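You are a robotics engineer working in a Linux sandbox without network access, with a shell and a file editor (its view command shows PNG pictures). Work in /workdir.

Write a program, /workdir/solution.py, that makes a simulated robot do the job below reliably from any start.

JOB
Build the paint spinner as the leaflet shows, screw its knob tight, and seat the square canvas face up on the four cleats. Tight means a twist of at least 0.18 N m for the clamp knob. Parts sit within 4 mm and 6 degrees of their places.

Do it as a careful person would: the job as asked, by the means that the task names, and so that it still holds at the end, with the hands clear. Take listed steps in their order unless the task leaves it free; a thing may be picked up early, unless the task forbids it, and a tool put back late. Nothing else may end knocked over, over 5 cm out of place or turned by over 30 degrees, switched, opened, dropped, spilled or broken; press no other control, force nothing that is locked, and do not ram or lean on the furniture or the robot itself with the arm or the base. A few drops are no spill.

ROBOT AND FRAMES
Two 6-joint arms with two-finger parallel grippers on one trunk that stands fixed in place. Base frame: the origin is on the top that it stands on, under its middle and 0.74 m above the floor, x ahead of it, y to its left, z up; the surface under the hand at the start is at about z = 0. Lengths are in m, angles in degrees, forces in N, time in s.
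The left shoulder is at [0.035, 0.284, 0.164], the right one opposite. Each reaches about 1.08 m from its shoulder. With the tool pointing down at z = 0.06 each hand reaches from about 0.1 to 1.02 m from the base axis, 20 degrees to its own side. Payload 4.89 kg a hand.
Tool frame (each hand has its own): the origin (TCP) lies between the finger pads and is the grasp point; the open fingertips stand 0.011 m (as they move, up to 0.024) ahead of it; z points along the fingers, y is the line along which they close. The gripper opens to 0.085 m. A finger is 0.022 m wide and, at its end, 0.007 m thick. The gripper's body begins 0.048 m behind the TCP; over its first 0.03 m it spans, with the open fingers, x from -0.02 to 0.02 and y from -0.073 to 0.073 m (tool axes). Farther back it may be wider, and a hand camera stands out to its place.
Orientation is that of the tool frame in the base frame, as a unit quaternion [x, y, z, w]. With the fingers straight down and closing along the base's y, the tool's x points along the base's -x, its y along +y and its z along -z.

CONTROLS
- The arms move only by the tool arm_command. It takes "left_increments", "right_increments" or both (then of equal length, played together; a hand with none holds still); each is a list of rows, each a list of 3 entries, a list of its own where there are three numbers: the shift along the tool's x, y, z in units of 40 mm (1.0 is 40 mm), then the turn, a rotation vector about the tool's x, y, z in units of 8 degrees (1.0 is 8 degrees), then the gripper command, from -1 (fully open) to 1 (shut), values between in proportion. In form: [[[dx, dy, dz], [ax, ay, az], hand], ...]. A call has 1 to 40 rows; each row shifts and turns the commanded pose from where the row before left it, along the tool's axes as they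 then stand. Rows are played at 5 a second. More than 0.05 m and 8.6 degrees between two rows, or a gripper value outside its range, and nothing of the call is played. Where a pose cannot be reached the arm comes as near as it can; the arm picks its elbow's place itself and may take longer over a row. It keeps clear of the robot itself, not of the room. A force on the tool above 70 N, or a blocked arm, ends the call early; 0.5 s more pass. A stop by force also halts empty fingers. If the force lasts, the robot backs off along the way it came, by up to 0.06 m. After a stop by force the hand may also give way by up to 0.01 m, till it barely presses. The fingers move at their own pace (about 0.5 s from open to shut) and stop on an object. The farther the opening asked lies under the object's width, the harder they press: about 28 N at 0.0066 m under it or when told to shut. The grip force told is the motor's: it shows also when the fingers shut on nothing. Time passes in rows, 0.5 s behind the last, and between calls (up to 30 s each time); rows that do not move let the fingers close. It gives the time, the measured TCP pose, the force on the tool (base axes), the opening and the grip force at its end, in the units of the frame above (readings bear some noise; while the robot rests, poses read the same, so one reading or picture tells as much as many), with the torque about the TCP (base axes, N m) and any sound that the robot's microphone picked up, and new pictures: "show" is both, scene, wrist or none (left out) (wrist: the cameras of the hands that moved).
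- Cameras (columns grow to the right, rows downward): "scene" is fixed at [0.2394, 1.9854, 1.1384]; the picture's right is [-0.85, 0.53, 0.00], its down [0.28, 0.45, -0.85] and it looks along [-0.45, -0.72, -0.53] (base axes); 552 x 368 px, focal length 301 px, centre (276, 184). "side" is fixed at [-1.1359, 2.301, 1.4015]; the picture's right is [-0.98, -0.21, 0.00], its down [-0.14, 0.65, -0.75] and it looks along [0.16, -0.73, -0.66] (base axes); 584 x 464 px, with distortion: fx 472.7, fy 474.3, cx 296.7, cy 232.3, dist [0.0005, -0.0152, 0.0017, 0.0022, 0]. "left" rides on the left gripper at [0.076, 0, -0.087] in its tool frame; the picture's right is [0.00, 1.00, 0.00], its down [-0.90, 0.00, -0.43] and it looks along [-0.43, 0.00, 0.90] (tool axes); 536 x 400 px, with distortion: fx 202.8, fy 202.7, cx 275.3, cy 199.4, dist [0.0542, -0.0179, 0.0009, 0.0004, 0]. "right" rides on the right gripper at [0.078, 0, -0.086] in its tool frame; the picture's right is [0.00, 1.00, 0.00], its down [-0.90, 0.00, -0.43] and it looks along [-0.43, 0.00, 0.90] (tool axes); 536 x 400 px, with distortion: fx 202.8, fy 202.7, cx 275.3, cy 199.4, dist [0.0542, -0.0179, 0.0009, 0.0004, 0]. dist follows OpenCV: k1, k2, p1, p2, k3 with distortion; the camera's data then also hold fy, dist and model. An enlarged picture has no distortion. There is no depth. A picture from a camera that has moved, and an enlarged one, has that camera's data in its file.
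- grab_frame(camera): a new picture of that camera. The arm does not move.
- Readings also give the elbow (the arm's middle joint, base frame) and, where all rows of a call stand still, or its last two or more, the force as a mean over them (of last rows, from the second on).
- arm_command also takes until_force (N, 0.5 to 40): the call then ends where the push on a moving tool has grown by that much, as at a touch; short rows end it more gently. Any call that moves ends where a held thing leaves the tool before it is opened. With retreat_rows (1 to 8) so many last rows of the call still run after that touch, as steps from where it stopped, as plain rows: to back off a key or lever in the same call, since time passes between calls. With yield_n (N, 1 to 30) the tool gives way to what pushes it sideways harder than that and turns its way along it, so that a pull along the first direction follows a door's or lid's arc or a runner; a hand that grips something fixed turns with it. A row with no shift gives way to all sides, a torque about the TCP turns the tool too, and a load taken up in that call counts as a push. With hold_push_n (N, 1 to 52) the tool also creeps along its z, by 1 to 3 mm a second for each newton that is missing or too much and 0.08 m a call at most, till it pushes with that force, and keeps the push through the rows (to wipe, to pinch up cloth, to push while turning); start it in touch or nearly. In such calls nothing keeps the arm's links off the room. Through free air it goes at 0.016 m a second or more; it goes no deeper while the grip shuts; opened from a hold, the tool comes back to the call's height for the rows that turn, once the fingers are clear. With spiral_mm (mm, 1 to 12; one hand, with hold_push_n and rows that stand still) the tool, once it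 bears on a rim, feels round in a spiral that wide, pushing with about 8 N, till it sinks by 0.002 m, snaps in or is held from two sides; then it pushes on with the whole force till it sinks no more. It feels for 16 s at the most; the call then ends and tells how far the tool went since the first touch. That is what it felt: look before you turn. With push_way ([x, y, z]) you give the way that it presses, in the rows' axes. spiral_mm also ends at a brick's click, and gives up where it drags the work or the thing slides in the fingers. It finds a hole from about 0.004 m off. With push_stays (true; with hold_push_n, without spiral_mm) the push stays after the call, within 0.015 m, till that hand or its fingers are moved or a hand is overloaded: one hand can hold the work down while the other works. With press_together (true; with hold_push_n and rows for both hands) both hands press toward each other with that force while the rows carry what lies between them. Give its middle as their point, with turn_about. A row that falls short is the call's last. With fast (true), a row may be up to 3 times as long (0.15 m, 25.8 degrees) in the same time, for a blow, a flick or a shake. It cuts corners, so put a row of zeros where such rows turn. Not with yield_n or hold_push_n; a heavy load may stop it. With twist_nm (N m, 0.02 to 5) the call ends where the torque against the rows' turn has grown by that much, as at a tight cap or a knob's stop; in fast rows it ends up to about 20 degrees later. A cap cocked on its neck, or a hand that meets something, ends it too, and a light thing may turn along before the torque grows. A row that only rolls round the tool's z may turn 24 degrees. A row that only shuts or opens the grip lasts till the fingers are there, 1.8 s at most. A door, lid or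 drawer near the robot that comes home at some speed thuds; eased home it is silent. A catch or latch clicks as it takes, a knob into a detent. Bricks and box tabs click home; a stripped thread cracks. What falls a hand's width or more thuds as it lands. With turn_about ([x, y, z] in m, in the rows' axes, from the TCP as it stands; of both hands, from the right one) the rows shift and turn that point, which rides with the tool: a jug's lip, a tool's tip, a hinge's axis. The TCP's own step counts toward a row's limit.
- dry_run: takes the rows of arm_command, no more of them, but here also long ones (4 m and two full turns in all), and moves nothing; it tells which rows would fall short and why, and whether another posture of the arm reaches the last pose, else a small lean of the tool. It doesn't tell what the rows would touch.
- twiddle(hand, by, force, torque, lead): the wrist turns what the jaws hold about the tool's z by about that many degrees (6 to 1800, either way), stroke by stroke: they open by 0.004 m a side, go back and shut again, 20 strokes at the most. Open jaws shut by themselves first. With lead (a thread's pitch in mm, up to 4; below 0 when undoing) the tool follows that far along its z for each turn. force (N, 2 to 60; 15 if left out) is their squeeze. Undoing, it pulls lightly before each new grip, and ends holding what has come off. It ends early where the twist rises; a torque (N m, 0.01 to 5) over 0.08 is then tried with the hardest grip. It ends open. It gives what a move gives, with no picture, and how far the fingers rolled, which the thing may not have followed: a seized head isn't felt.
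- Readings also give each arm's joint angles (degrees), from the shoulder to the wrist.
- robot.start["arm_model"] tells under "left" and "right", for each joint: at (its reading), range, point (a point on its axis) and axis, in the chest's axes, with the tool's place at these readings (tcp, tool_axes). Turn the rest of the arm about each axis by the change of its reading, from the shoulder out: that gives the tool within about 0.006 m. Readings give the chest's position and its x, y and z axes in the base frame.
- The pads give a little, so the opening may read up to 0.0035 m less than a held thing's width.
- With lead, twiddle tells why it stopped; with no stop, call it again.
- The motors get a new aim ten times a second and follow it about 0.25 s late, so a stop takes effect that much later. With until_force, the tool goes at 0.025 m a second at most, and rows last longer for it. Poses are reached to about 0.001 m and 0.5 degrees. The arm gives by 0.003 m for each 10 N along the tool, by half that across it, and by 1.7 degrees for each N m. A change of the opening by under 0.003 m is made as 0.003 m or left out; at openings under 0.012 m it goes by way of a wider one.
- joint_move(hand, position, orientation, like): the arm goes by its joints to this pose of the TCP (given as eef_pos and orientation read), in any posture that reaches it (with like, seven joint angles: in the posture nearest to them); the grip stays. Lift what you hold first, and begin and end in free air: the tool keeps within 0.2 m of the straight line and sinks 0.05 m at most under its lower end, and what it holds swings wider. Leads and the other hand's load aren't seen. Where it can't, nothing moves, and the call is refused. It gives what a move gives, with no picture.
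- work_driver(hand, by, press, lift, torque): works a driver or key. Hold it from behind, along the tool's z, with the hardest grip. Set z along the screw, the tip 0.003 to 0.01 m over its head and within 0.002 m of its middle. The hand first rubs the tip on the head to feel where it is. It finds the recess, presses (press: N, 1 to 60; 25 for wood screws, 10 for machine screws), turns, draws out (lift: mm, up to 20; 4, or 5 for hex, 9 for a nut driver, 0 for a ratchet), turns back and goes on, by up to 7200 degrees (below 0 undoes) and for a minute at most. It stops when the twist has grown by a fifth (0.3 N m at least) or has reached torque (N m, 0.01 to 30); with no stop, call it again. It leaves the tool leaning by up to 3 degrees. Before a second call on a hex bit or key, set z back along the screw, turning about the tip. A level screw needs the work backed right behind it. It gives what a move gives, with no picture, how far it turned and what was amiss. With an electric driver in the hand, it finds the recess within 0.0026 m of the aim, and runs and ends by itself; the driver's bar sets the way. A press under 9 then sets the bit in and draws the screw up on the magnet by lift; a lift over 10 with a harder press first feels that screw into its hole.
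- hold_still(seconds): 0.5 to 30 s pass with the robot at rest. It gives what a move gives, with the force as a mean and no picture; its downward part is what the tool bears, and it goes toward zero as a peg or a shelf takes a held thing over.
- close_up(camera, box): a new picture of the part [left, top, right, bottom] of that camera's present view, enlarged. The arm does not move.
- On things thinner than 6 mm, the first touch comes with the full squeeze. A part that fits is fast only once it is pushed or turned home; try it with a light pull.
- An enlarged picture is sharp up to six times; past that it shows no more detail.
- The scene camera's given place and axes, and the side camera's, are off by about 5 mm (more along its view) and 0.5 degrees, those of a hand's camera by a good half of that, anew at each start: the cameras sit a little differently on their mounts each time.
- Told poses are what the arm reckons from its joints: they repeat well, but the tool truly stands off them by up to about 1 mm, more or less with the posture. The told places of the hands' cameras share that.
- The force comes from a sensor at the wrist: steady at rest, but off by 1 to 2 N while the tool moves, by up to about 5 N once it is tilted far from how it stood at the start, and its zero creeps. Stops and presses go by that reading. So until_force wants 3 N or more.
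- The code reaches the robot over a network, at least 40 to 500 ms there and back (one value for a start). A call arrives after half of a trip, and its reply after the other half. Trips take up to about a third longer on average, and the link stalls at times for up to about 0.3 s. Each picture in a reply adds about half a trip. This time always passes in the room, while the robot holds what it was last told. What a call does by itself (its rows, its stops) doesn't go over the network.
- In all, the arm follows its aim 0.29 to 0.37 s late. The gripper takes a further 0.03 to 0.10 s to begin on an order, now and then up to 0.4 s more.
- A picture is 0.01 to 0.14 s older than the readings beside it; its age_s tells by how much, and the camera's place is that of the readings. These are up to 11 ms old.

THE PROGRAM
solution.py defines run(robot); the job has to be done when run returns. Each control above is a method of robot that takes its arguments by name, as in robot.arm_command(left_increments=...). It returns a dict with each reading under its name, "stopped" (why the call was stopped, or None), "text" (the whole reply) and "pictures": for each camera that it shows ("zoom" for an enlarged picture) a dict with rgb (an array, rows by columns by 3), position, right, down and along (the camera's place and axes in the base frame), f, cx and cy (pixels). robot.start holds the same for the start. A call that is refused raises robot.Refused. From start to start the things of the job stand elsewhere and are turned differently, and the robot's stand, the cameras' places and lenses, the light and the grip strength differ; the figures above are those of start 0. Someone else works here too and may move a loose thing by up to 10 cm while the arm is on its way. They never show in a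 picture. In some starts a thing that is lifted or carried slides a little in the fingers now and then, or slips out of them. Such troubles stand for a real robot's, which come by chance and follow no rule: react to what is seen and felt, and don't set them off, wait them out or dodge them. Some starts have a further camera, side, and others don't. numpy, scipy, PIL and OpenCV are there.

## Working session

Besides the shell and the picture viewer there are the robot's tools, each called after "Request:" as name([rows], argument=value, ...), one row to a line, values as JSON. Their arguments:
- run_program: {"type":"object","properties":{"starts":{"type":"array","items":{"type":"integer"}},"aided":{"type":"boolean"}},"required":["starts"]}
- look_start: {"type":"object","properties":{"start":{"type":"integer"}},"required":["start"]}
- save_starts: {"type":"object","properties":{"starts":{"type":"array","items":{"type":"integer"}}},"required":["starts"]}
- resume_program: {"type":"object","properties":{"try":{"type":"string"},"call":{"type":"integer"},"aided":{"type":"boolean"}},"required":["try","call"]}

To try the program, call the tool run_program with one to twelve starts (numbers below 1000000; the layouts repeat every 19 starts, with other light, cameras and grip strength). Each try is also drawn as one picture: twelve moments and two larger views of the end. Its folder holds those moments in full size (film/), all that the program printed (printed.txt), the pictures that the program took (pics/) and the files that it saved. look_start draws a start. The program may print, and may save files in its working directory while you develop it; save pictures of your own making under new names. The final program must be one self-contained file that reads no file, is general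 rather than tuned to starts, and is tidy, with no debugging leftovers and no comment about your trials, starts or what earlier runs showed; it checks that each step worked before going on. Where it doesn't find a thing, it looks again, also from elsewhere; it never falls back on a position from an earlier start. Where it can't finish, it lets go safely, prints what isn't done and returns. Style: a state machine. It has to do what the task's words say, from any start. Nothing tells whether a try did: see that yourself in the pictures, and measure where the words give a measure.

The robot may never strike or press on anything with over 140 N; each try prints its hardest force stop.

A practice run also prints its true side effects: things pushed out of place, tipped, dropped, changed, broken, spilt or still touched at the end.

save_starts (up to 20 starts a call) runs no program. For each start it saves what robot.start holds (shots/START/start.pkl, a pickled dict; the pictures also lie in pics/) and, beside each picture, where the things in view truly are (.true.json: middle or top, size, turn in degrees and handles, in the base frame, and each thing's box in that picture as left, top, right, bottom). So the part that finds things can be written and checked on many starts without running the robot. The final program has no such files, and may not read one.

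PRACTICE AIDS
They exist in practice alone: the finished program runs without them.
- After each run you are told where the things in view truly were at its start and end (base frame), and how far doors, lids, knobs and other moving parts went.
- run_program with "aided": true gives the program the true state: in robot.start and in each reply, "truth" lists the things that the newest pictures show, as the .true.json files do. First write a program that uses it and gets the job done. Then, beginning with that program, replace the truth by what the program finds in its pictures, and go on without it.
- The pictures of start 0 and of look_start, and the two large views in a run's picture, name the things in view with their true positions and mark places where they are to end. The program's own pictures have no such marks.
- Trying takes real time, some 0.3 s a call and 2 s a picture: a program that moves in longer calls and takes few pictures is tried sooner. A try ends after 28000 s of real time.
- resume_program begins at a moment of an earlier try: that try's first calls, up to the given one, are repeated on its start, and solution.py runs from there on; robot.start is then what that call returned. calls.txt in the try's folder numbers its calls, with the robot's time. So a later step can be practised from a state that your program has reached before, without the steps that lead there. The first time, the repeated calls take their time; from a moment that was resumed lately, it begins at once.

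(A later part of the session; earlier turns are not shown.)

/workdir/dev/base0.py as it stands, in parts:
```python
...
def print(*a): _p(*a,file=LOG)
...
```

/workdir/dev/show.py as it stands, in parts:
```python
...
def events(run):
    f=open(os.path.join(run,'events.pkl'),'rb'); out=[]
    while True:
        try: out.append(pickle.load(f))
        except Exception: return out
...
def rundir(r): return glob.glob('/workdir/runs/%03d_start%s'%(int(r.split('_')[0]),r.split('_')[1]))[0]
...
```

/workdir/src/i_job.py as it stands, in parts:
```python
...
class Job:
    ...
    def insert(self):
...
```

View /workdir/runs/106_start147/film.png

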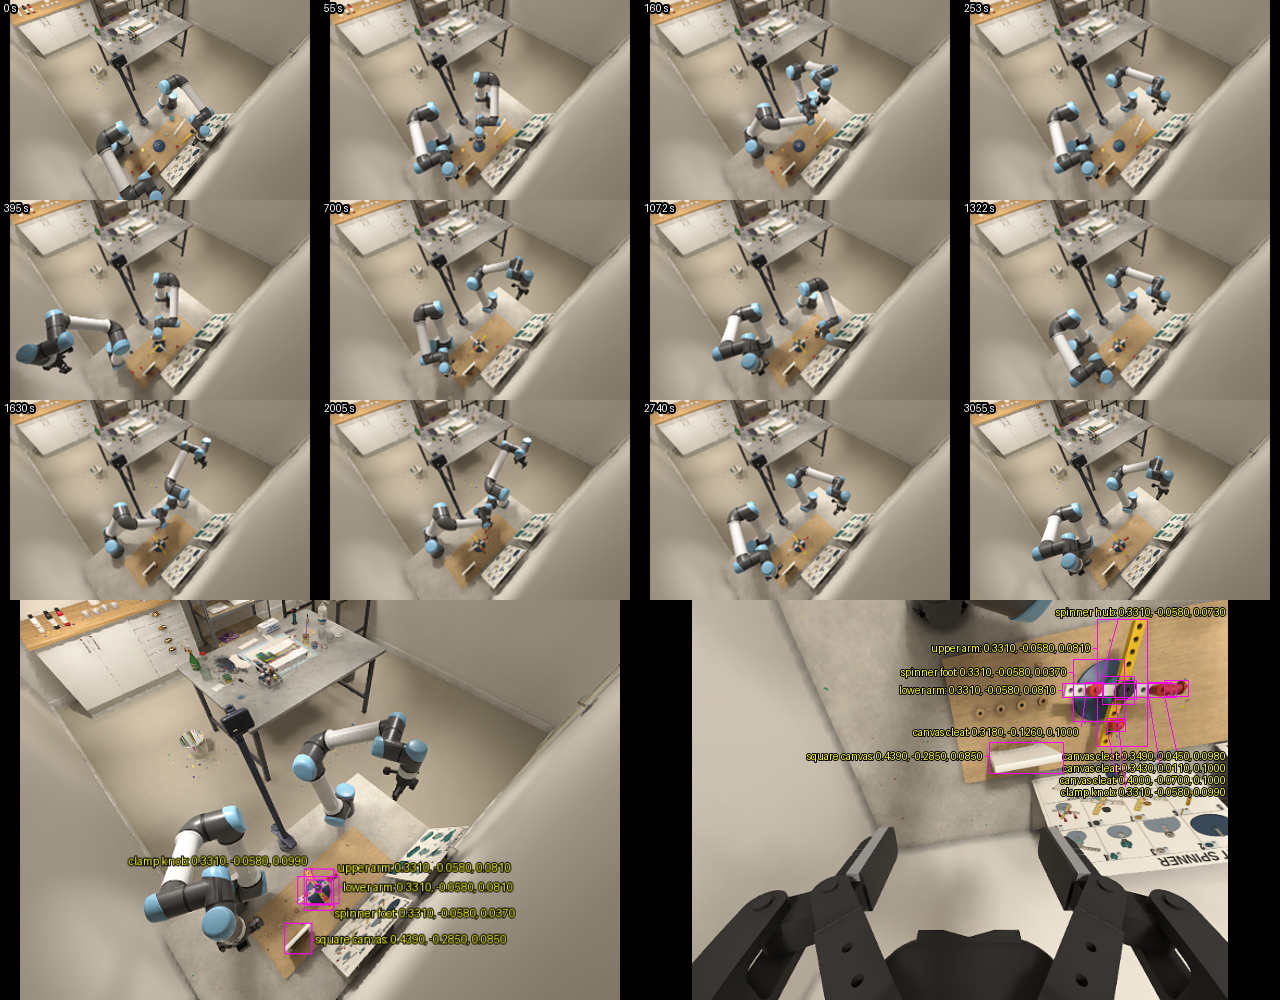

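```bash
cd /workdir; cut -c1-220 runs/106_start147/log.txt | grep -v "^ *call\|arm_command" | head -150
```

```text
  #1 hold_st right {'seconds': 0.5} [0.4024, -0.0498, 0.188] F [0.6, 1.1, 1.2] w 0.036  
SURVEY cleat #597 t1295 cpu1
TROUBLE survey not found: cleat
RECOVER cleat #642 t1378 cpu6
AUDIT cleat #642 t1378 cpu6
    locate v18 sh 0.65  hub [331.1 -58.6  72.7] t0 y-96 
    is_seated v19 sh 0.84 True cleat [ 324.2 -127.3   99.5] t0 y-96 
    is_seated v20 sh 0.11 False cleat None 
    is_seated v21 sh 0.77 True cleat [400.2 -64.8 100.4] t0 y-6 
    is_seated v22 sh 0.17 False cleat None 
PLAN cleat #648 t1385 cpu7
    plan left detour cost 7.3+1.0 lean 19/19 w 41 [  32.   27.  114.  160.   90. -139.] [ 23.  10. 124. 117.  99.  13.]
APPROACH cleat #648 t1385 cpu11
    inspect v23 sh 0.74 True cleat [523.5 -20.1  18.1] t98 y127 
GRASP cleat #651 t1398 cpu11
  #655 arm_com left {'until_force': 5} [0.514, -0.0164, 0.0416] F [-1.5, 0.3, 2.0] w 0.0605  
  #657 arm_com left {'until_force': 12} [0.5021, -0.0097, 0.08] F [-1.1, 0.3, 0.5] w 0.0192  
SET_ASIDE cleat #657 t1411 cpu11
  #659 arm_com left {'until_force': 4} [0.3729, 0.1787, 0.0529] F [-0.5, -0.3, -0.6] w 0.0192 TOUCH 
RECOVER cleat #661 t1424 cpu11
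PLAN cleat #661 t1424 cpu11
    plan right  cost 4.0+4.2 lean 38/59 w 27 [ 62.  54.  56.  81. 116. 142.] [27. 33. 86. 64. 62. 18.]
APPROACH cleat #661 t1424 cpu11
    inspect v24 sh 0.86 True cleat [381.4 177.7  20.9] t80 y147 
TROUBLE approach the cleat lies otherwise than it seemed to
RECOVER cleat #665 t1436 cpu12
PLAN cleat #665 t1436 cpu12
    plan right  cost 2.9+3.3 lean 30/50 w 27 [ 62.  40.  88. 128. 120. -89.] [ 63.  18. 129. 172. 135.  57.]
APPROACH cleat #665 t1436 cpu12
    inspect v25 sh 0.77 True cleat [381.1 177.   21.1] t78 y148 
GRASP cleat #669 t1449 cpu12
  #672 arm_com right {'until_force': 5} [0.3636, 0.1867, 0.0381] F [0.0, -0.2, 1.4] w 0.0452  
  #674 arm_com right {'until_force': 12} [0.364, 0.186, 0.088] F [0.2, -0.6, 0.2] w 0.0265  
CARRY cleat #674 t1461 cpu12
    gauge v26 sh 0.76  cleat [381.9 176.   71. ] t83 y146 d [1.1 0.3 0.2] r [-0.1  4.7  0.2] w 26.5
INSERT cleat #676 t1468 cpu13
    locate v27 sh 0.74  hub [329.2 -57.7  72.7] t0 y-96 
    gauge v28 sh 0.77  cleat [336.7   9.9 134.3] t0 y-6 d [ 0.5 -0.3  0.7] r [-0.3  0.4  0.4] w 26.5
    hole v29 sh 0.78 [336.7  11.2  78.5] moved [0.8 0.2] out [0.1 1. ]
      feel [321.9  13.  136.9] [ 0.73 -1.    0.61]
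      feel [321.7  12.9 135.9] [ 0.64 -1.05  0.41]
      feel [321.7  13.  135. ] [ 0.58 -1.01  0.5 ]
      feel [321.6  13.  133.7] [ 0.48 -0.84  0.54]
      feel [321.8  12.9 132.6] [ 0.52 -0.99  0.7 ]
      feel [322.3  12.2 131.8] [ 0.5  -0.91  0.86]
      feel [322.9  13.  130.9] [ 0.85 -1.02  0.93]
      feel [322.9  12.9 130. ] [ 0.8  -0.98  0.95]
      feel [322.8  12.9 129. ] [ 0.81 -0.85  1.14]
      feel [322.6  13.2 128.1] [ 0.9  -0.1   1.56]
      feel [322.7  13.2 127.4] [0.99 0.43 1.68]
      feel [322.6  13.4 126.7] [1.08 0.75 1.94]
      feel [322.5  13.5 126.8] [ 0.96 -0.2   1.23]
      feel [322.5  13.7 127.8] [ 0.76 -0.96  0.82]
  #696 arm_com right {} [0.3225, 0.0137, 0.1277] F [0.6, -0.7, 0.7] w 0.0365  ['heard: thud']
CHECK cleat #697 t1502 cpu13
    locate v30 sh 0.56  hub [329.2 -57.4  72.7] t0 y-98 
    is_seated v31 sh 0.76 True cleat [339.2  11.4  99.8] t0 y82 
AUDIT cleat #699 t1502 cpu14
    locate v32 sh 0.49  hub [330.1 -57.7  72.7] t0 y-98 
    is_seated v33 sh 0.11 False cleat None 
    is_seated v34 sh 0.78 True cleat [339.5  11.2 100.7] t0 y82 
    is_seated v35 sh 0.09 False cleat None 
    is_seated v36 sh 0.13 False cleat None 
    is_seated v37 sh 0.09 False cleat None 
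    is_seated v38 sh 0.18 False cleat None 
    is_seated v39 sh 0.18 False cleat None 
SURVEY cleat #710 t1518 cpu15
TROUBLE survey not found: cleat
RECOVER cleat #754 t1597 cpu21
AUDIT cleat #754 t1597 cpu21
    locate v58 sh 0.65  hub [330.6 -57.8  72.7] t0 y-98 
    is_seated v59 sh 0.09 False cleat None 
    is_seated v60 sh 0.82 True cleat [340.5  11.4  99.5] t0 y82 
    is_seated v61 sh 0.17 False cleat None 
    is_seated v62 sh 0.17 False cleat None 
PLAN cleat #760 t1604 cpu22
    plan right detour cost 8.7+2.0 lean 29/30 w 10 [ 69.  31.  97. 102. 103. -24.] [42. 45. 72. 95. 69. 41.]
APPROACH cleat #760 t1604 cpu23
    inspect v63 sh 0.71 True cleat [174.   51.8  12.5] t78 y94 
GRASP cleat #764 t1623 cpu24
  #767 arm_com right {'until_force': 5} [0.1695, 0.0884, 0.0312] F [-0.2, 0.0, 1.9] w 0.0187  
  #769 arm_com right {'until_force': 12} [0.1694, 0.0883, 0.0805] F [-0.6, 0.1, 1.1] w 0.0095  
SET_ASIDE cleat #769 t1634 cpu24
  #771 arm_com right {'until_force': 4} [0.4013, 0.1846, 0.0391] F [-0.9, 1.2, 2.0] w 0.0095 TOUCH 
RECOVER cleat #773 t1649 cpu24
PLAN cleat #773 t1649 cpu24
    plan left  cost 3.1+2.5 lean 40/40 w 27 [ 12.  23. 112.  94.  84.   8.] [ 26.  14. 123. 152.  52. -67.]
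APPROACH cleat #773 t1649 cpu25
    inspect v64 sh 0.75 True cleat [362.  185.8  21.4] t79 y-4 
GRASP cleat #777 t1663 cpu25
  #781 arm_com left {'until_force': 5} [0.3831, 0.1854, 0.0355] F [-0.4, 0.0, -1.0] w 0.0452  
  #783 arm_com left {'until_force': 12} [0.3837, 0.1853, 0.0856] F [-0.6, -0.4, -1.7] w 0.0265  
CARRY cleat #783 t1677 cpu25
    gauge v65 sh 0.78  cleat [362.  185.7  71.7] t79 y-4 d [ 0.7 -0.1 -0. ] r [-0.5  0.   0.4] w 26.5
INSERT cleat #785 t1685 cpu25
    locate v66 sh 0.64  hub [330.3 -59.1  72.7] t0 y-98 
    gauge v67 sh 0.76  cleat [398.8 -68.6 136.2] t0 y-98 d [-1.7 -0.1  0. ] r [ 0.  0. -0.] w 26.5
    hole v68 sh 0.88 [399.2 -68.3  78.5] moved [0.6 0.1] out [ 0.99 -0.13]
      feel [401.9 -57.4 136.9] [-2.03 -0.88  1.33]
      feel [401.7 -57.3 135.6] [-1.51 -1.1   1.51]
      feel [402.4 -58.1 134.8] [-1.89 -0.92  1.44]
      feel [402.3 -58.  133.6] [-1.96 -0.9   1.51]
      feel [402.2 -58.2 132.7] [-1.81 -0.47  1.62]
      feel [402.2 -58.  131.8] [-1.79 -0.36  2.21]
  #798 arm_com left {} [0.4023, -0.0582, 0.1306] F [-2.6, -0.6, 1.4] w 0.0265  ['heard: thud']
      feel [402.3 -58.2 130.6] [-2.37 -0.65  1.7 ]
      feel [402.  -58.2 129.6] [-2.86 -0.56  1.73]
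      feel [402.  -58.3 128.7] [-2.55 -0.71  1.73]
      feel [401.8 -57.9 127.8] [-2.26 -0.57  1.58]
      feel [401.9 -58.1 126.4] [-2.4  -0.71  1.5 ]
      feel [401.8 -58.  125.3] [-2.26 -0.55  1.21]
      feel [401.8 -58.1 124.3] [-2.17 -0.54  0.97]
CHECK cleat #806 t1719 cpu26
    locate v69 sh 0.60  hub [330.4 -59.4  72.7] t0 y-99 
    is_seated v70 sh 0.83 True cleat [399.6 -70.1  99.8] t0 y-9 
AUDIT cleat #808 t1719 cpu26
    locate v71 sh 0.53  hub [330.4 -58.3  72.7] t0 y-99 
    is_seated v72 sh 0.08 False cleat None 
    is_seated v73 sh 0.09 False cleat None 
    is_seated v74 sh 0.77 True cleat [398.7 -69.1 100.6] t0 y-9 
    is_seated v75 sh 0.15 False cleat None 
    is_seated v76 sh 0.10 False cleat None 
    is_seated v77 sh 0.09 False cleat None 
    is_seated v78 sh 0.18 False cleat None 
PLAN cleat #820 t1743 cpu28
    plan right detour cost 6.3+2.1 lean 32/32 w 40 [ 17.  26. 103.  99. 101. -41.] [ 41.  40.  84. 107.  62.  35.]
APPROACH cleat #820 t1743 cpu31
    inspect v79 sh 0.77 True cleat [ 459.4 -211.3   21.7] t79 y-62 
GRASP cleat #823 t1754 cpu31
  #826 arm_com right {'until_force': 5} [0.4707, -0.1984, 0.0415] F [-0.8, 0.7, 2.4] w 0.0585  
  #827 arm_com right {} [0.478, -0.1974, 0.0489] F [1.5, 1.7, 3.5] w 0.0 stopped in row 1 (right hand): the held thing left the tool; the commanded pose is now the measured one 
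TROUBLE grasp the fingers did not close on the cleat as they should
RECOVER cleat #829 t1765 cpu32
AUDIT cleat #829 t1765 cpu32
    locate v80 sh 0.62  hub [329.7 -58.3  72.7] t0 y-99 
    is_seated v81 sh 0.10 False cleat None 
    is_seated v82 sh 0.13 False cleat None 
    is_seated v83 sh 0.78 True cleat [398.2 -69.2 100.8] t1 y-9 
    is_seated v84 sh 0.19 False cleat None 
PLAN cleat #836 t1773 cpu33
    plan left detour cost 6.7+1.8 lean 32/32 w 40 [ 36.  45.  77. 111.  59.  94.] [ 18.  18. 114. 101.  92.  20.]
APPROACH cleat #836 t1773 cpu35
    inspect v86 sh 0.67 False cleat [ 437.8 -198.9   20.1] t80 y-2 
TROUBLE approach the cleat is not where it was
RECOVER cleat #841 t1790 cpu36
PLAN cleat #841 t1790 cpu36
    plan right detour cost 7.5+2.5 lean 32/32 w 41 [ 19.  25. 105. 100. 100. 140.] [  41.   40.   84.  107.   62. -145.]
APPROACH cleat #841 t1790 cpu41
    inspect v87 sh 0.81 True cleat [ 438.5 -198.2   21.2] t80 y-2 
GRASP cleat #845 t1807 cpu41
```

```bash
cd /workdir; cut -c1-200 runs/106_start147/log.txt | grep -v "^ *call\|arm_com\|feel \|is_seated" | sed -n 88,200p
```

```text
TROUBLE approach the cleat lies otherwise than it seemed to
RECOVER cleat #858 t1850 cpu42
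PLAN cleat #858 t1850 cpu42
    plan left  cost 3.0+2.5 lean 38/40 w 27 [ 25.  24. 110.  96. 101. -15.] [ 54.  10. 135. 174. 119.  41.]
APPROACH cleat #858 t1850 cpu43
    inspect v89 sh 0.75 True cleat [364.1 191.8  21.2] t79 y-60 
GRASP cleat #861 t1854 cpu43
CARRY cleat #865 t1864 cpu43
    gauge v90 sh 0.79  cleat [363.6 191.6  70.8] t79 y-60 d [ 0.8 -0.6  0.3] r [-0.7  0.1  0.6] w 26.5
INSERT cleat #867 t1872 cpu43
    locate v91 sh 0.72  hub [331.  -59.   72.7] t0 y-99 
    gauge v92 sh 0.74  cleat [341.    9.9 135.9] t0 y-10 d [-0.6 -0.1 -0.3] r [-0.1 -0.   0.1] w 26.5
    hole v93 sh 0.83 [342.7  10.   78.5] moved [0.8 0.9] out [0.16 0.99]
CHECK cleat #887 t1904 cpu44
    locate v94 sh 0.68  hub [331.2 -58.9  72.7] t0 y-100 
SURVEY cleat #889 t1904 cpu44
TROUBLE survey not found: cleat
RECOVER cleat #933 t1982 cpu47
AUDIT cleat #933 t1982 cpu47
    locate v114 sh 0.66  hub [329.9 -57.8  72.7] t0 y-100 
PLAN cleat #939 t1987 cpu48
    plan right  cost 3.2+3.3 lean 29/49 w 27 [ 67.  33.  96. 113. 116. 123.] [ 15.  16. 108.  77.  72.  16.]
APPROACH cleat #939 t1987 cpu48
    inspect v119 sh 0.88 True cleat [269.  104.7  21. ] t81 y124 
GRASP cleat #943 t2002 cpu48
CARRY cleat #949 t2015 cpu48
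    gauge v120 sh 0.88  cleat [268.7 104.4  70.8] t80 y124 d [ 0.1 -0.1  0.4] r [-0.1  0.  -0.1] w 26.7
INSERT cleat #951 t2021 cpu49
    locate v121 sh 0.59  hub [330.4 -57.9  72.7] t0 y-100 
    gauge v122 sh 0.95  cleat [ 318.  -124.5  133.8] t0 y170 d [0.  0.5 0.4] r [0.1 0.5 0.1] w 26.7
    hole v124 sh 0.84 [ 317.9 -125.9   78.5] moved [-0.3 -0.1] out [-0.18 -0.98]
CHECK cleat #971 t2052 cpu49
    locate v125 sh 0.57  hub [330.2 -58.5  72.7] t0 y-100 
SURVEY cleat #973 t2052 cpu49
TROUBLE survey not found: cleat
RECOVER cleat #1017 t2130 cpu51
AUDIT cleat #1017 t2130 cpu51
    locate v145 sh 0.61  hub [330.1 -58.4  72.7] t0 y-100 
SURVEY cleat #1023 t2135 cpu52
     [('cleat', ([343, 43, 69], 73)), ('canvas', ([439, -285, 85], 90))]
PLAN cleat #1043 t2168 cpu53
    plan right  cost 2.7+7.6 lean 22/89 w 27 [ 44.  26.  95.  99.  92. -46.] [ 59.  51.  73.  34. 116.   0.]
APPROACH cleat #1043 t2168 cpu54
    inspect_canvas v158 sh 0.00 False cleat None
    inspect v158 sh 0.00 False cleat None 
TROUBLE approach the cleat is not where it was
RECOVER cleat #1046 t2176 cpu54
SURVEY cleat #1046 t2176 cpu54
     [('cleat', ([343, 43, 70], 72)), ('canvas', ([439, -285, 85], 90))]
PLAN cleat #1067 t2212 cpu55
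    plan left detour cost 3.7+0.9 lean 23/17 w 27 [ 25.   7. 126. 128.  67. 117.] [ 25.   9. 128. 122. 100.  21.]
APPROACH cleat #1067 t2212 cpu58
    inspect_canvas v167 sh 0.00 False cleat None
    inspect v167 sh 0.00 False cleat None 
TROUBLE approach the cleat is not where it was
RECOVER cleat #1070 t2221 cpu58
SURVEY cleat #1070 t2221 cpu58
TROUBLE survey not found: cleat
RECOVER cleat #1114 t2297 cpu59
AUDIT cleat #1114 t2297 cpu59
    locate v186 sh 0.66  hub [329.7 -58.1  72.7] t0 y-100 
SURVEY cleat #1120 t2301 cpu59
TROUBLE survey not found: cleat
RECOVER cleat #1164 t2376 cpu60
AUDIT cleat #1164 t2376 cpu60
    locate v209 sh 0.63  hub [330.2 -58.6  72.7] t0 y-100 
SURVEY cleat #1170 t2381 cpu61
TROUBLE survey not found: cleat
RECOVER cleat #1214 t2457 cpu62
AUDIT cleat #1214 t2457 cpu62
    locate v232 sh 0.63  hub [330.7 -59.   72.7] t0 y-100 
SURVEY cleat #1220 t2461 cpu63
TROUBLE survey not found: cleat
RECOVER cleat #1264 t2538 cpu64
AUDIT cleat #1264 t2538 cpu64
    locate v255 sh 0.64  hub [329.8 -58.4  72.7] t0 y-100 
SURVEY cleat #1270 t2541 cpu64
TROUBLE survey not found: cleat
RECOVER cleat #1315 t2620 cpu65
AUDIT cleat #1315 t2620 cpu65
    locate v278 sh 0.63  hub [331.2 -58.8  72.7] t0 y-100 
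SURVEY cleat #1321 t2625 cpu66
TROUBLE survey not found: cleat
RECOVER cleat #1365 t2702 cpu67
AUDIT cleat #1365 t2702 cpu67
    locate v301 sh 0.68  hub [329.5 -58.5  72.7] t0 y-100 
SURVEY cleat #1371 t2705 cpu68
TROUBLE survey not found: cleat
RECOVER cleat #1415 t2783 cpu69
AUDIT cleat #1415 t2783 cpu69
    locate v324 sh 0.66  hub [330.6 -58.9  72.7] t0 y-100 
SURVEY cleat #1421 t2787 cpu70
TROUBLE survey not found: cleat
RECOVER cleat #1465 t2864 cpu71
AUDIT cleat #1465 t2864 cpu71
    locate v347 sh 0.63  hub [329.8 -58.3  72.7] t0 y-100 
SURVEY cleat #1471 t2868 cpu72
     [('cleat', ([343, 43, 70], 72)), ('canvas', ([439, -285, 85], 90))]
PLAN cleat #1516 t2948 cpu73
    plan left detour cost 6.7+0.9 lean 22/17 w 27 [ 25.   7. 125. 127.  68. 116.] [ 25.   9. 128. 123. 101.  20.]
APPROACH cleat #1516 t2948 cpu76
    inspect_canvas v370 sh 0.00 False cleat None
    inspect v370 sh 0.00 False cleat None 
TROUBLE approach the cleat is not where it was
RECOVER cleat #1519 t2957 cpu76
SURVEY cleat #1519 t2957 cpu76
     [('cleat', ([344, 43, 70], 70)), ('canvas', ([438, -285, 84], 90))]
PLAN cleat #1563 t3033 cpu77
    plan left detour cost 1.7+0.1 lean 0/0 w 30 [ 36.   8. 123. 132.  90. 114.] [ 18.   3. 139. 142.  90.  -5.]
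APPROACH cleat #1563 t3033 cpu83
    inspect_canvas v389 sh 0.09 False cleat None
    inspect v389 sh 0.09 False cleat None 
TROUBLE approach the cleat is not where it was
```

```bash
cd /workdir; cat src/c_cam.py src/e_fit.py; cat dev/show.py
```

```text
# ----------------------------------------------------------------------------------------- cameras

ANY_HUE = (-60, 300)
COLOURS = {                         # ranges of hue, saturation and value
    "red": ((-20, 18), (0.47, 1), (0.1, 1)), "teal": ((135, 196), (0.2, 1), (0.08, 1)),
    "blue": ((198, 228), (0.16, 0.7), (0.1, 0.65)), "yellow": ((39, 62), (0.6, 1), (0.3, 1)),
    "wood": ((24, 43), (0.29, 0.6), (0.2, 1)), "brass": ((33, 65), (0.27, 1), (0.12, 1)),
    "white": (ANY_HUE, (0, 0.28), (0.4, 1)), "grey": (ANY_HUE, (0, 0.3), (0.2, 1)),
    "black": (ANY_HUE, (0, 0.36), (0, 0.58))}
BACKDROPS = np.log([(1.048, 0.911), (1.202, 0.707)])    # red and blue against green, of the table and of the board


def contrast(rgb, blur):
    """How brightness and colour change across and down a picture, in units of its own grain."""
    tones = cv2.GaussianBlur(np.log(np.float32(rgb) + 12), (0, 0), blur)
    tones = cv2.transform(tones, blur * np.array([[0.3, 0.4, 0.3], [1, -1, 0], [0.4, 0.4, -0.8]]))
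    across, down = (cv2.Scharr(tones, -1, dx, 1 - dx) / 12.8 for dx in (1, 0))
    grain = float(1.5 * np.sqrt(np.percentile((across[::3, ::3] ** 2 + down[::3, ::3] ** 2).sum(2), 35)) + 0.02)
    return across / grain, down / grain


def edge_directions(across, down):
    """Cosine and sine of twice each edge's direction; they fade where there is no edge."""
    doubled = np.dstack([(across ** 2 - down ** 2).sum(2), 2 * (across * down).sum(2)])
    return doubled / ((across ** 2 + down ** 2).sum(2, keepdims=True) + 12)


def told_pose(picture):
    axes = np.column_stack([picture["right"], picture["down"], picture["along"]])
    return pose(picture["position"], Rotation.from_matrix(axes).as_matrix())


class View:
    """An enlarged, undistorted picture of a hand camera, with the hand's state when it was taken."""

    def __init__(self, camera, picture, opening, load=()):
        self.camera = camera
        self.rgb = np.ascontiguousarray(picture["rgb"], np.uint8)
        self.focal, self.centre = picture["f"], np.array([picture["cx"], picture["cy"]]) - 0.5
        self.told = told_pose(picture)
        self.tool = self.told @ inverse(camera.mount)
        self.fingers = fingers_at(self.tool, opening - 1.5 * MM)
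        self.load = list(load)
        self._slopes = {}

    @property
    def pose(self):
        return self.told @ self.camera.correction

    @property
    def eye(self):
        return self.pose[:3, 3]

    def project(self, points):
        local = apply(inverse(self.pose), points)
        return self.centre + self.focal * local[..., :2] / np.maximum(local[..., 2:], 1e-4)

    def on_level(self, pixels, z):
        """Where the rays through these pixels meet the level plane at height z."""
        flat = (np.asarray(pixels, float) - self.centre) / self.focal
        rays = np.concatenate([flat, np.ones_like(flat[..., :1])], -1) @ self.pose[:3, :3].T
        return self.eye + rays * (z - self.eye[2]) / np.minimum(rays[..., 2:], -1e-3)

    def inside(self, pixels, border=2):
        size = np.array(self.rgb.shape[1::-1])
        return np.all((pixels > border) & (pixels < size - 1 - border), axis=-1)

    def pixel_size(self, point):
        return max(apply(inverse(self.pose), point)[2], 0.03) / self.focal

    def slopes(self, blur):
        level = int(np.clip(round(2 * np.log2(blur)), 0, 5))
        if level not in self._slopes:
            self._slopes[level] = contrast(self.rgb, 2 ** (level / 2))
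        return self._slopes[level]

    def hsv(self):
        balanced = np.float32(np.minimum(self.rgb * self.camera.gains / 255, 1))
        hsv = cv2.cvtColor(cv2.GaussianBlur(balanced, (0, 0), 0.9), cv2.COLOR_RGB2HSV)
        hsv[..., 0] = (hsv[..., 0] + 60) % 360 - 60
        return hsv

    def rings(self):
        return ring_hints(self)

    def mask(self, colour):
        low, high = np.float32(COLOURS[colour]).T
        return cv2.inRange(self.hsv, low, high) // 255


class Camera:
    """A hand camera; `correction` is how it truly sits on its mount, and `gains` undo its colour cast."""

    def __init__(self, arm, picture):
        self.arm = arm
        self.mount = inverse(arm.tool) @ told_pose(picture)
        self.correction, self.gains = np.eye(4), np.ones(3)
        self.size = np.array(picture["rgb"].shape[1::-1])
        self.focal, self.centre = picture["f"], np.array([picture["cx"], picture["cy"]])
        self.radial = np.asarray(picture.get("dist", (0, 0)))[:2]

    def balance(self, views):
        """Sets the gains so that the table and the board show in their own colours in its wide views."""
        casts = np.array(list(itertools.product(np.linspace(-0.2, 0.2, 41), repeat=2)))
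        support = np.ones((len(BACKDROPS), len(casts)))
        for view in views:
            if view.camera is self:
                levels = np.log(cv2.blur(view.rgb, (8, 8))[::12, ::12].reshape(-1, 3) + 0.5)
                tints = levels[:, ::2] - levels[:, 1:2]
                support += [np.exp(-(cdist(casts + backdrop, tints) / 0.03) ** 2).sum(1) for backdrop in BACKDROPS]
        odds = np.sqrt(support).sum(0) * np.exp(-(casts ** 2).sum(1) / 0.2)
        self.gains = np.insert(np.exp(-casts[odds.argmax()]), 1, 1)

    def _enlarge(self, middle, share):
        half = self.size * np.clip(share, 1 / 6, 0.98) / 2
        middle = np.clip(middle, half, self.size - half)
        box = [int(round(v)) for v in (*(middle - half), *(middle + half))]
        arm = self.arm
        picture = arm.rig.call("close_up", camera=arm.name, box=box)["pictures"]["zoom"]
        return View(self, picture, arm.width, [Thing(arm.load.shape, arm.load.pose)] if arm.load else ())

    def look_at(self, points, margin=0.008):
        """A view that just takes in these points and a margin around them."""
        local = apply(inverse(self.arm.tool @ self.mount @ self.correction), np.atleast_2d(points))
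        depth = np.maximum(local[:, 2:], 0.03)
        flat = local[:, :2] / depth
        r2 = np.minimum((flat ** 2).sum(1, keepdims=True), 2.5)
        pixels = self.centre + self.focal * flat * (1 + self.radial[0] * r2 + self.radial[1] * r2 ** 2)
        pad = self.focal * margin / depth
        low, high = np.clip((pixels - pad).min(0), 0, self.size), np.clip((pixels + pad).max(0), 0, self.size)
        return self._enlarge((low + high) / 2, ((high - low) / self.size).max())

    def look_wide(self):
        """A view of the widest stretch that the fingers leave free."""
        return self._enlarge(np.array([self.centre[0], 0]), 0.58)



# ---------------------------------------------------------------------------- fitting shapes to views

def sample(image, pixels):
    grid = np.ascontiguousarray(pixels, np.float32)
    return cv2.remap(image, grid, None, cv2.INTER_LINEAR, borderMode=cv2.BORDER_CONSTANT)


def showing(view, shape, place, screens=()):
    """The edge points of a shape that show in a view, their pixels, and the edges' normals there."""
    points, tangents = shape.outline(apply(inverse(place), view.eye))
    points, tangents = apply(place, points), tangents @ place[:3, :3].T
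    pixels = view.project(points)
    keep = view.inside(pixels)
    for screen in (view.fingers, *screens):
        keep[keep] = ~screen.hides(points[keep], view.eye)
    along = unit(view.project(points[keep] + 1e-4 * tangents[keep]) - pixels[keep])
    return points[keep], pixels[keep], along[:, ::-1] * (1, -1)


def nearest_edges(view, pixels, normals, reach):
    """How far along each normal the likeliest edge lies, in pixels, and how sure it is (0 to 1)."""
    blur = max(1.0, reach / 5)
    offsets = np.linspace(-reach - 1, reach + 1, 2 * int(reach / blur * 1.3 + 2) + 1)
    across, down = (sample(slope, pixels[:, None] + offsets[:, None] * normals[:, None]) for slope in view.slopes(blur))
    nx, ny = normals[:, :1, None], normals[:, 1:, None]
    step, skew = np.linalg.norm(across * nx + down * ny, axis=2), np.linalg.norm(down * nx - across * ny, axis=2)
    before, here, after = step[:, :-2], step[:, 1:-1], step[:, 2:]
    strength = np.maximum(here - 1.5 * skew[:, 1:-1] - 0.6, 0) * (here > before) * (here >= after)
    sureness = strength / (strength + 1.5)
    best = np.arange(len(pixels)), np.argmax(sureness * np.exp(-(offsets[1:-1] / reach) ** 2), axis=1)
    between = (after - before)[best] / np.maximum(2 * (2 * here - before - after)[best], 1e-6)
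    return offsets[1:-1][best[1]] + np.clip(between, -0.5, 0.5) * (offsets[1] - offsets[0]), sureness[best]


def edge_planes(view, shape, place, screens, reach):
    """Edge points, the planes through the eye in which they are seen to lie, and the sureness."""
    points, pixels, normals = showing(view, shape, place, screens)
    if len(points) < 4:
        return np.empty((0, 3)), np.empty((0, 4)), np.empty(0)
    offsets, sureness = nearest_edges(view, pixels, normals, max(2.5, reach / view.pixel_size(points.mean(0))))
    level = ((pixels - view.centre) * normals).sum(1) + offsets
    planes = unit(np.c_[normals, -level / view.focal]) @ view.pose[:3, :3].T
    return points, np.c_[planes, -planes @ view.eye], sureness


class Fit:
    """Where a shape fits the edges in some views, and the `share` of its edges that lie on theirs.

    `leeway` tells how far it may plausibly be from the guess: three shifts and three turns, along
    and about the columns of `axes`.
    """

    def __init__(self, views, shape, guess, leeway, screens=(), reach=1.5 * MM, axes=np.eye(3)):
        self.pose = guess
        pivot = apply(guess, shape.middle)
        scale = np.kron(np.eye(2), axes) * np.r_[leeway[:3], np.radians(leeway[3:])]
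        finest = max(0.45 * MM, 2 * min(view.pixel_size(pivot) for view in views))
        change = np.zeros(6)
        for span in (*np.geomspace(max(reach, finest), finest, 4 + int(reach / (1.5 * MM))), finest):
            found = [edge_planes(view, shape, self.pose, screens, span) for view in views]
            points, planes, sureness = (np.concatenate(column) for column in zip(*found))
            points = apply(inverse(self.pose), points)
            for _ in range(4):
                placed = apply(self.pose, points)
                misses = (placed * planes[:, :3]).sum(1) + planes[:, 3]
                weights = sureness / (1 + (3 * misses / span) ** 2) * 400 / finest ** 2 / max(len(points), 100)
                slopes = np.c_[planes[:, :3], np.cross(placed - apply(self.pose, shape.middle), planes[:, :3])] @ scale
                gradient = slopes.T @ (weights * misses) + change
                change -= np.linalg.solve(slopes.T * weights @ slopes + np.eye(6), gradient)
                shift, spin = np.split(scale @ change, 2)
                self.pose = pose(pivot + shift, turn(np.degrees(spin))) @ shifted(guess, -pivot)
        self.count = len(points)
        self.share = float(np.sum(np.minimum(3 * sureness, 1) * np.exp(-(misses / finest) ** 2)) / max(len(points), 30))


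def search(view, shape, guesses, reach, screens=(), keep=1, level=True):
    """Shifts each guess by up to `reach` to where its edges run like the picture's; gives the best."""
    middle = apply(guesses[0], shape.middle)
    cell = max(1.0, max(0.6 * MM, reach / 25) / view.pixel_size(middle))
    steps = int(np.ceil(reach / view.pixel_size(middle) / cell))
    runs = cv2.resize(edge_directions(*view.slopes(0.6 * cell)), None, None, 1 / cell, 1 / cell, cv2.INTER_AREA)
    runs = np.pad(runs.transpose(2, 0, 1), ((0, 0), (steps, steps + 2), (steps, steps + 2)))
    windows = np.lib.stride_tricks.sliding_window_view(runs, (2 * steps + 1,) * 2, axis=(1, 2))
    results = []
    for guess in guesses:
        _, pixels, normals = showing(view, shape, guess, screens)
        column, row = ((pixels + 0.5) / cell).astype(int).T
        nx, ny = np.float32(normals.T)
        score = np.tensordot(np.array([nx ** 2 - ny ** 2, 2 * nx * ny]), windows[:, row, column]) / max(len(nx), 30)
        offset = (np.array(np.unravel_index(score.argmax(), score.shape))[::-1] - steps) * cell
        middle = apply(guess, shape.middle)
        if level:
            shift = view.on_level(view.project(middle) + offset, middle[2]) - middle
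        else:
            shift = view.pose[:3, :2] @ offset * view.pixel_size(middle)
        results.append((score.max(), shifted(guess, shift)))
    return [place for _, place in sorted(results, key=lambda result: -result[0])[:keep]]


def silhouette(view, thing):
    mask = np.zeros(view.rgb.shape[:2], np.uint8)
    for solid in thing.shape.solids:
        pixels = np.clip(view.project(apply(thing.pose, solid.corners)), -5000, 5000)
        cv2.fillConvexPoly(mask, cv2.convexHull(np.int32(pixels.round())), 1)
    return mask


def merit(view, shape, fit, screens=()):
    """How well a fit is borne out (0 to 1): by its edges, its colour, and how much of it shows."""
    area = silhouette(view, Thing(shape, fit.pose))
    for screen in (view.fingers, *screens):
        area[silhouette(view, screen) > 0] = 0
    coloured = (area & view.mask(shape.colour)).sum() / max(area.sum(), 1)
    shown = fit.count / max(len(shape.outline(apply(inverse(fit.pose), view.eye))[0]), 1)
    return fit.share * min(1.0, coloured / 0.55) * min(1.0, shown / 0.6)
"""python3 dev/show.py RUN kinds|v1,v2 [cols width] -> /tmp/m.png with fitted outlines"""
import sys; sys.path.insert(0,'/workdir/dev')
from data import *
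def events(run):
    f=open(os.path.join(run,'events.pkl'),'rb'); out=[]
    while True:
        try: out.append(pickle.load(f))
        except Exception: return out
def scene_of(S,sn):
    sc=S.Scene()
    if sn['board'] is not None: sc.board.pose=sc.leaflets.pose=sn['board']; sc.room.pose=S.upright(sn['board'][:3,3])
    for p,T in zip(sc.parts,sn['poses']): p.pose=T
    sc.seats={sc.parts[k]:s for k,s in sn['seats'].items()}; sc.spinner=sn['spinner']
    return sc
def rundir(r): return glob.glob('/workdir/runs/%03d_start%s'%(int(r.split('_')[0]),r.split('_')[1]))[0]
if __name__=='__main__':
    S=source(); ims=[]; cols,w=4,400
    for a in sys.argv[1:]:
        if ':' not in a: cols,w=map(int,a.split('x')); continue
        run,sel=a.split(':'); sel=sel.split(','); R=load_views(rundir(run))
        for e in events(rundir(run)):
            if 'v0' not in e or e['kind']=='sweep' and 'sweep' not in sel and not any(x.isdigit() for x in sel): continue
            for i in range(e['v0'],e['v1']) or [e['v1']-1]:
                if e['kind'] in sel or str(i) in sel:
                    v=make_view(S,R[i]); im=bgr(v); sc=scene_of(S,e['after']); s0=scene_of(S,e['before'])
                    P=[sc.parts.index(p) for p in sc.seats] if e['kind']=='locate' else [e['part']] if e['part'] is not None else []
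                    for k in P:
                        if sc.parts[k].pose is not None: draw_outline(S,im,v,sc.parts[k].shape,sc.parts[k].pose)
                        elif s0.parts[k].pose is not None: draw_outline(S,im,v,sc.parts[k].shape,s0.parts[k].pose,(255,0,255))
                    ims.append(label(im,'%s v%d %s %.2f'%(run,i,e['kind'],e['share'])))
    cv2.imwrite('/tmp/m.png',mont(ims,cols,w))
```

```bash
cd /workdir; export OMP_NUM_THREADS=1 OPENBLAS_NUM_THREADS=1; python3 - <<'E'
import sys; sys.path.insert(0,'dev')
from show import *
E=events(rundir('106_147'))
print([(k,e['v0'],e['v1']) for k,e in enumerate([e for e in E if e['kind']=='sweep'])])
E
python3 dev/show.py 106_147:150,151,152,153,154,155,156,157,158 3x520
```

```text
[(0, 0, 8), (1, 8, 18), (2, 40, 48), (3, 48, 58), (4, 96, 104), (5, 104, 114), (6, 127, 135), (7, 135, 145), (8, 150, 158), (9, 159, 167), (10, 168, 176), (11, 176, 186), (12, 191, 199), (13, 199, 209), (14, 214, 222), (15, 222, 232), (16, 237, 245), (17, 245, 255), (18, 260, 268), (19, 268, 278), (20, 283, 291), (21, 291, 301), (22, 306, 314), (23, 314, 324), (24, 329, 337), (25, 337, 347), (26, 352, 360), (27, 360, 370), (28, 371, 379), (29, 379, 389)]
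```

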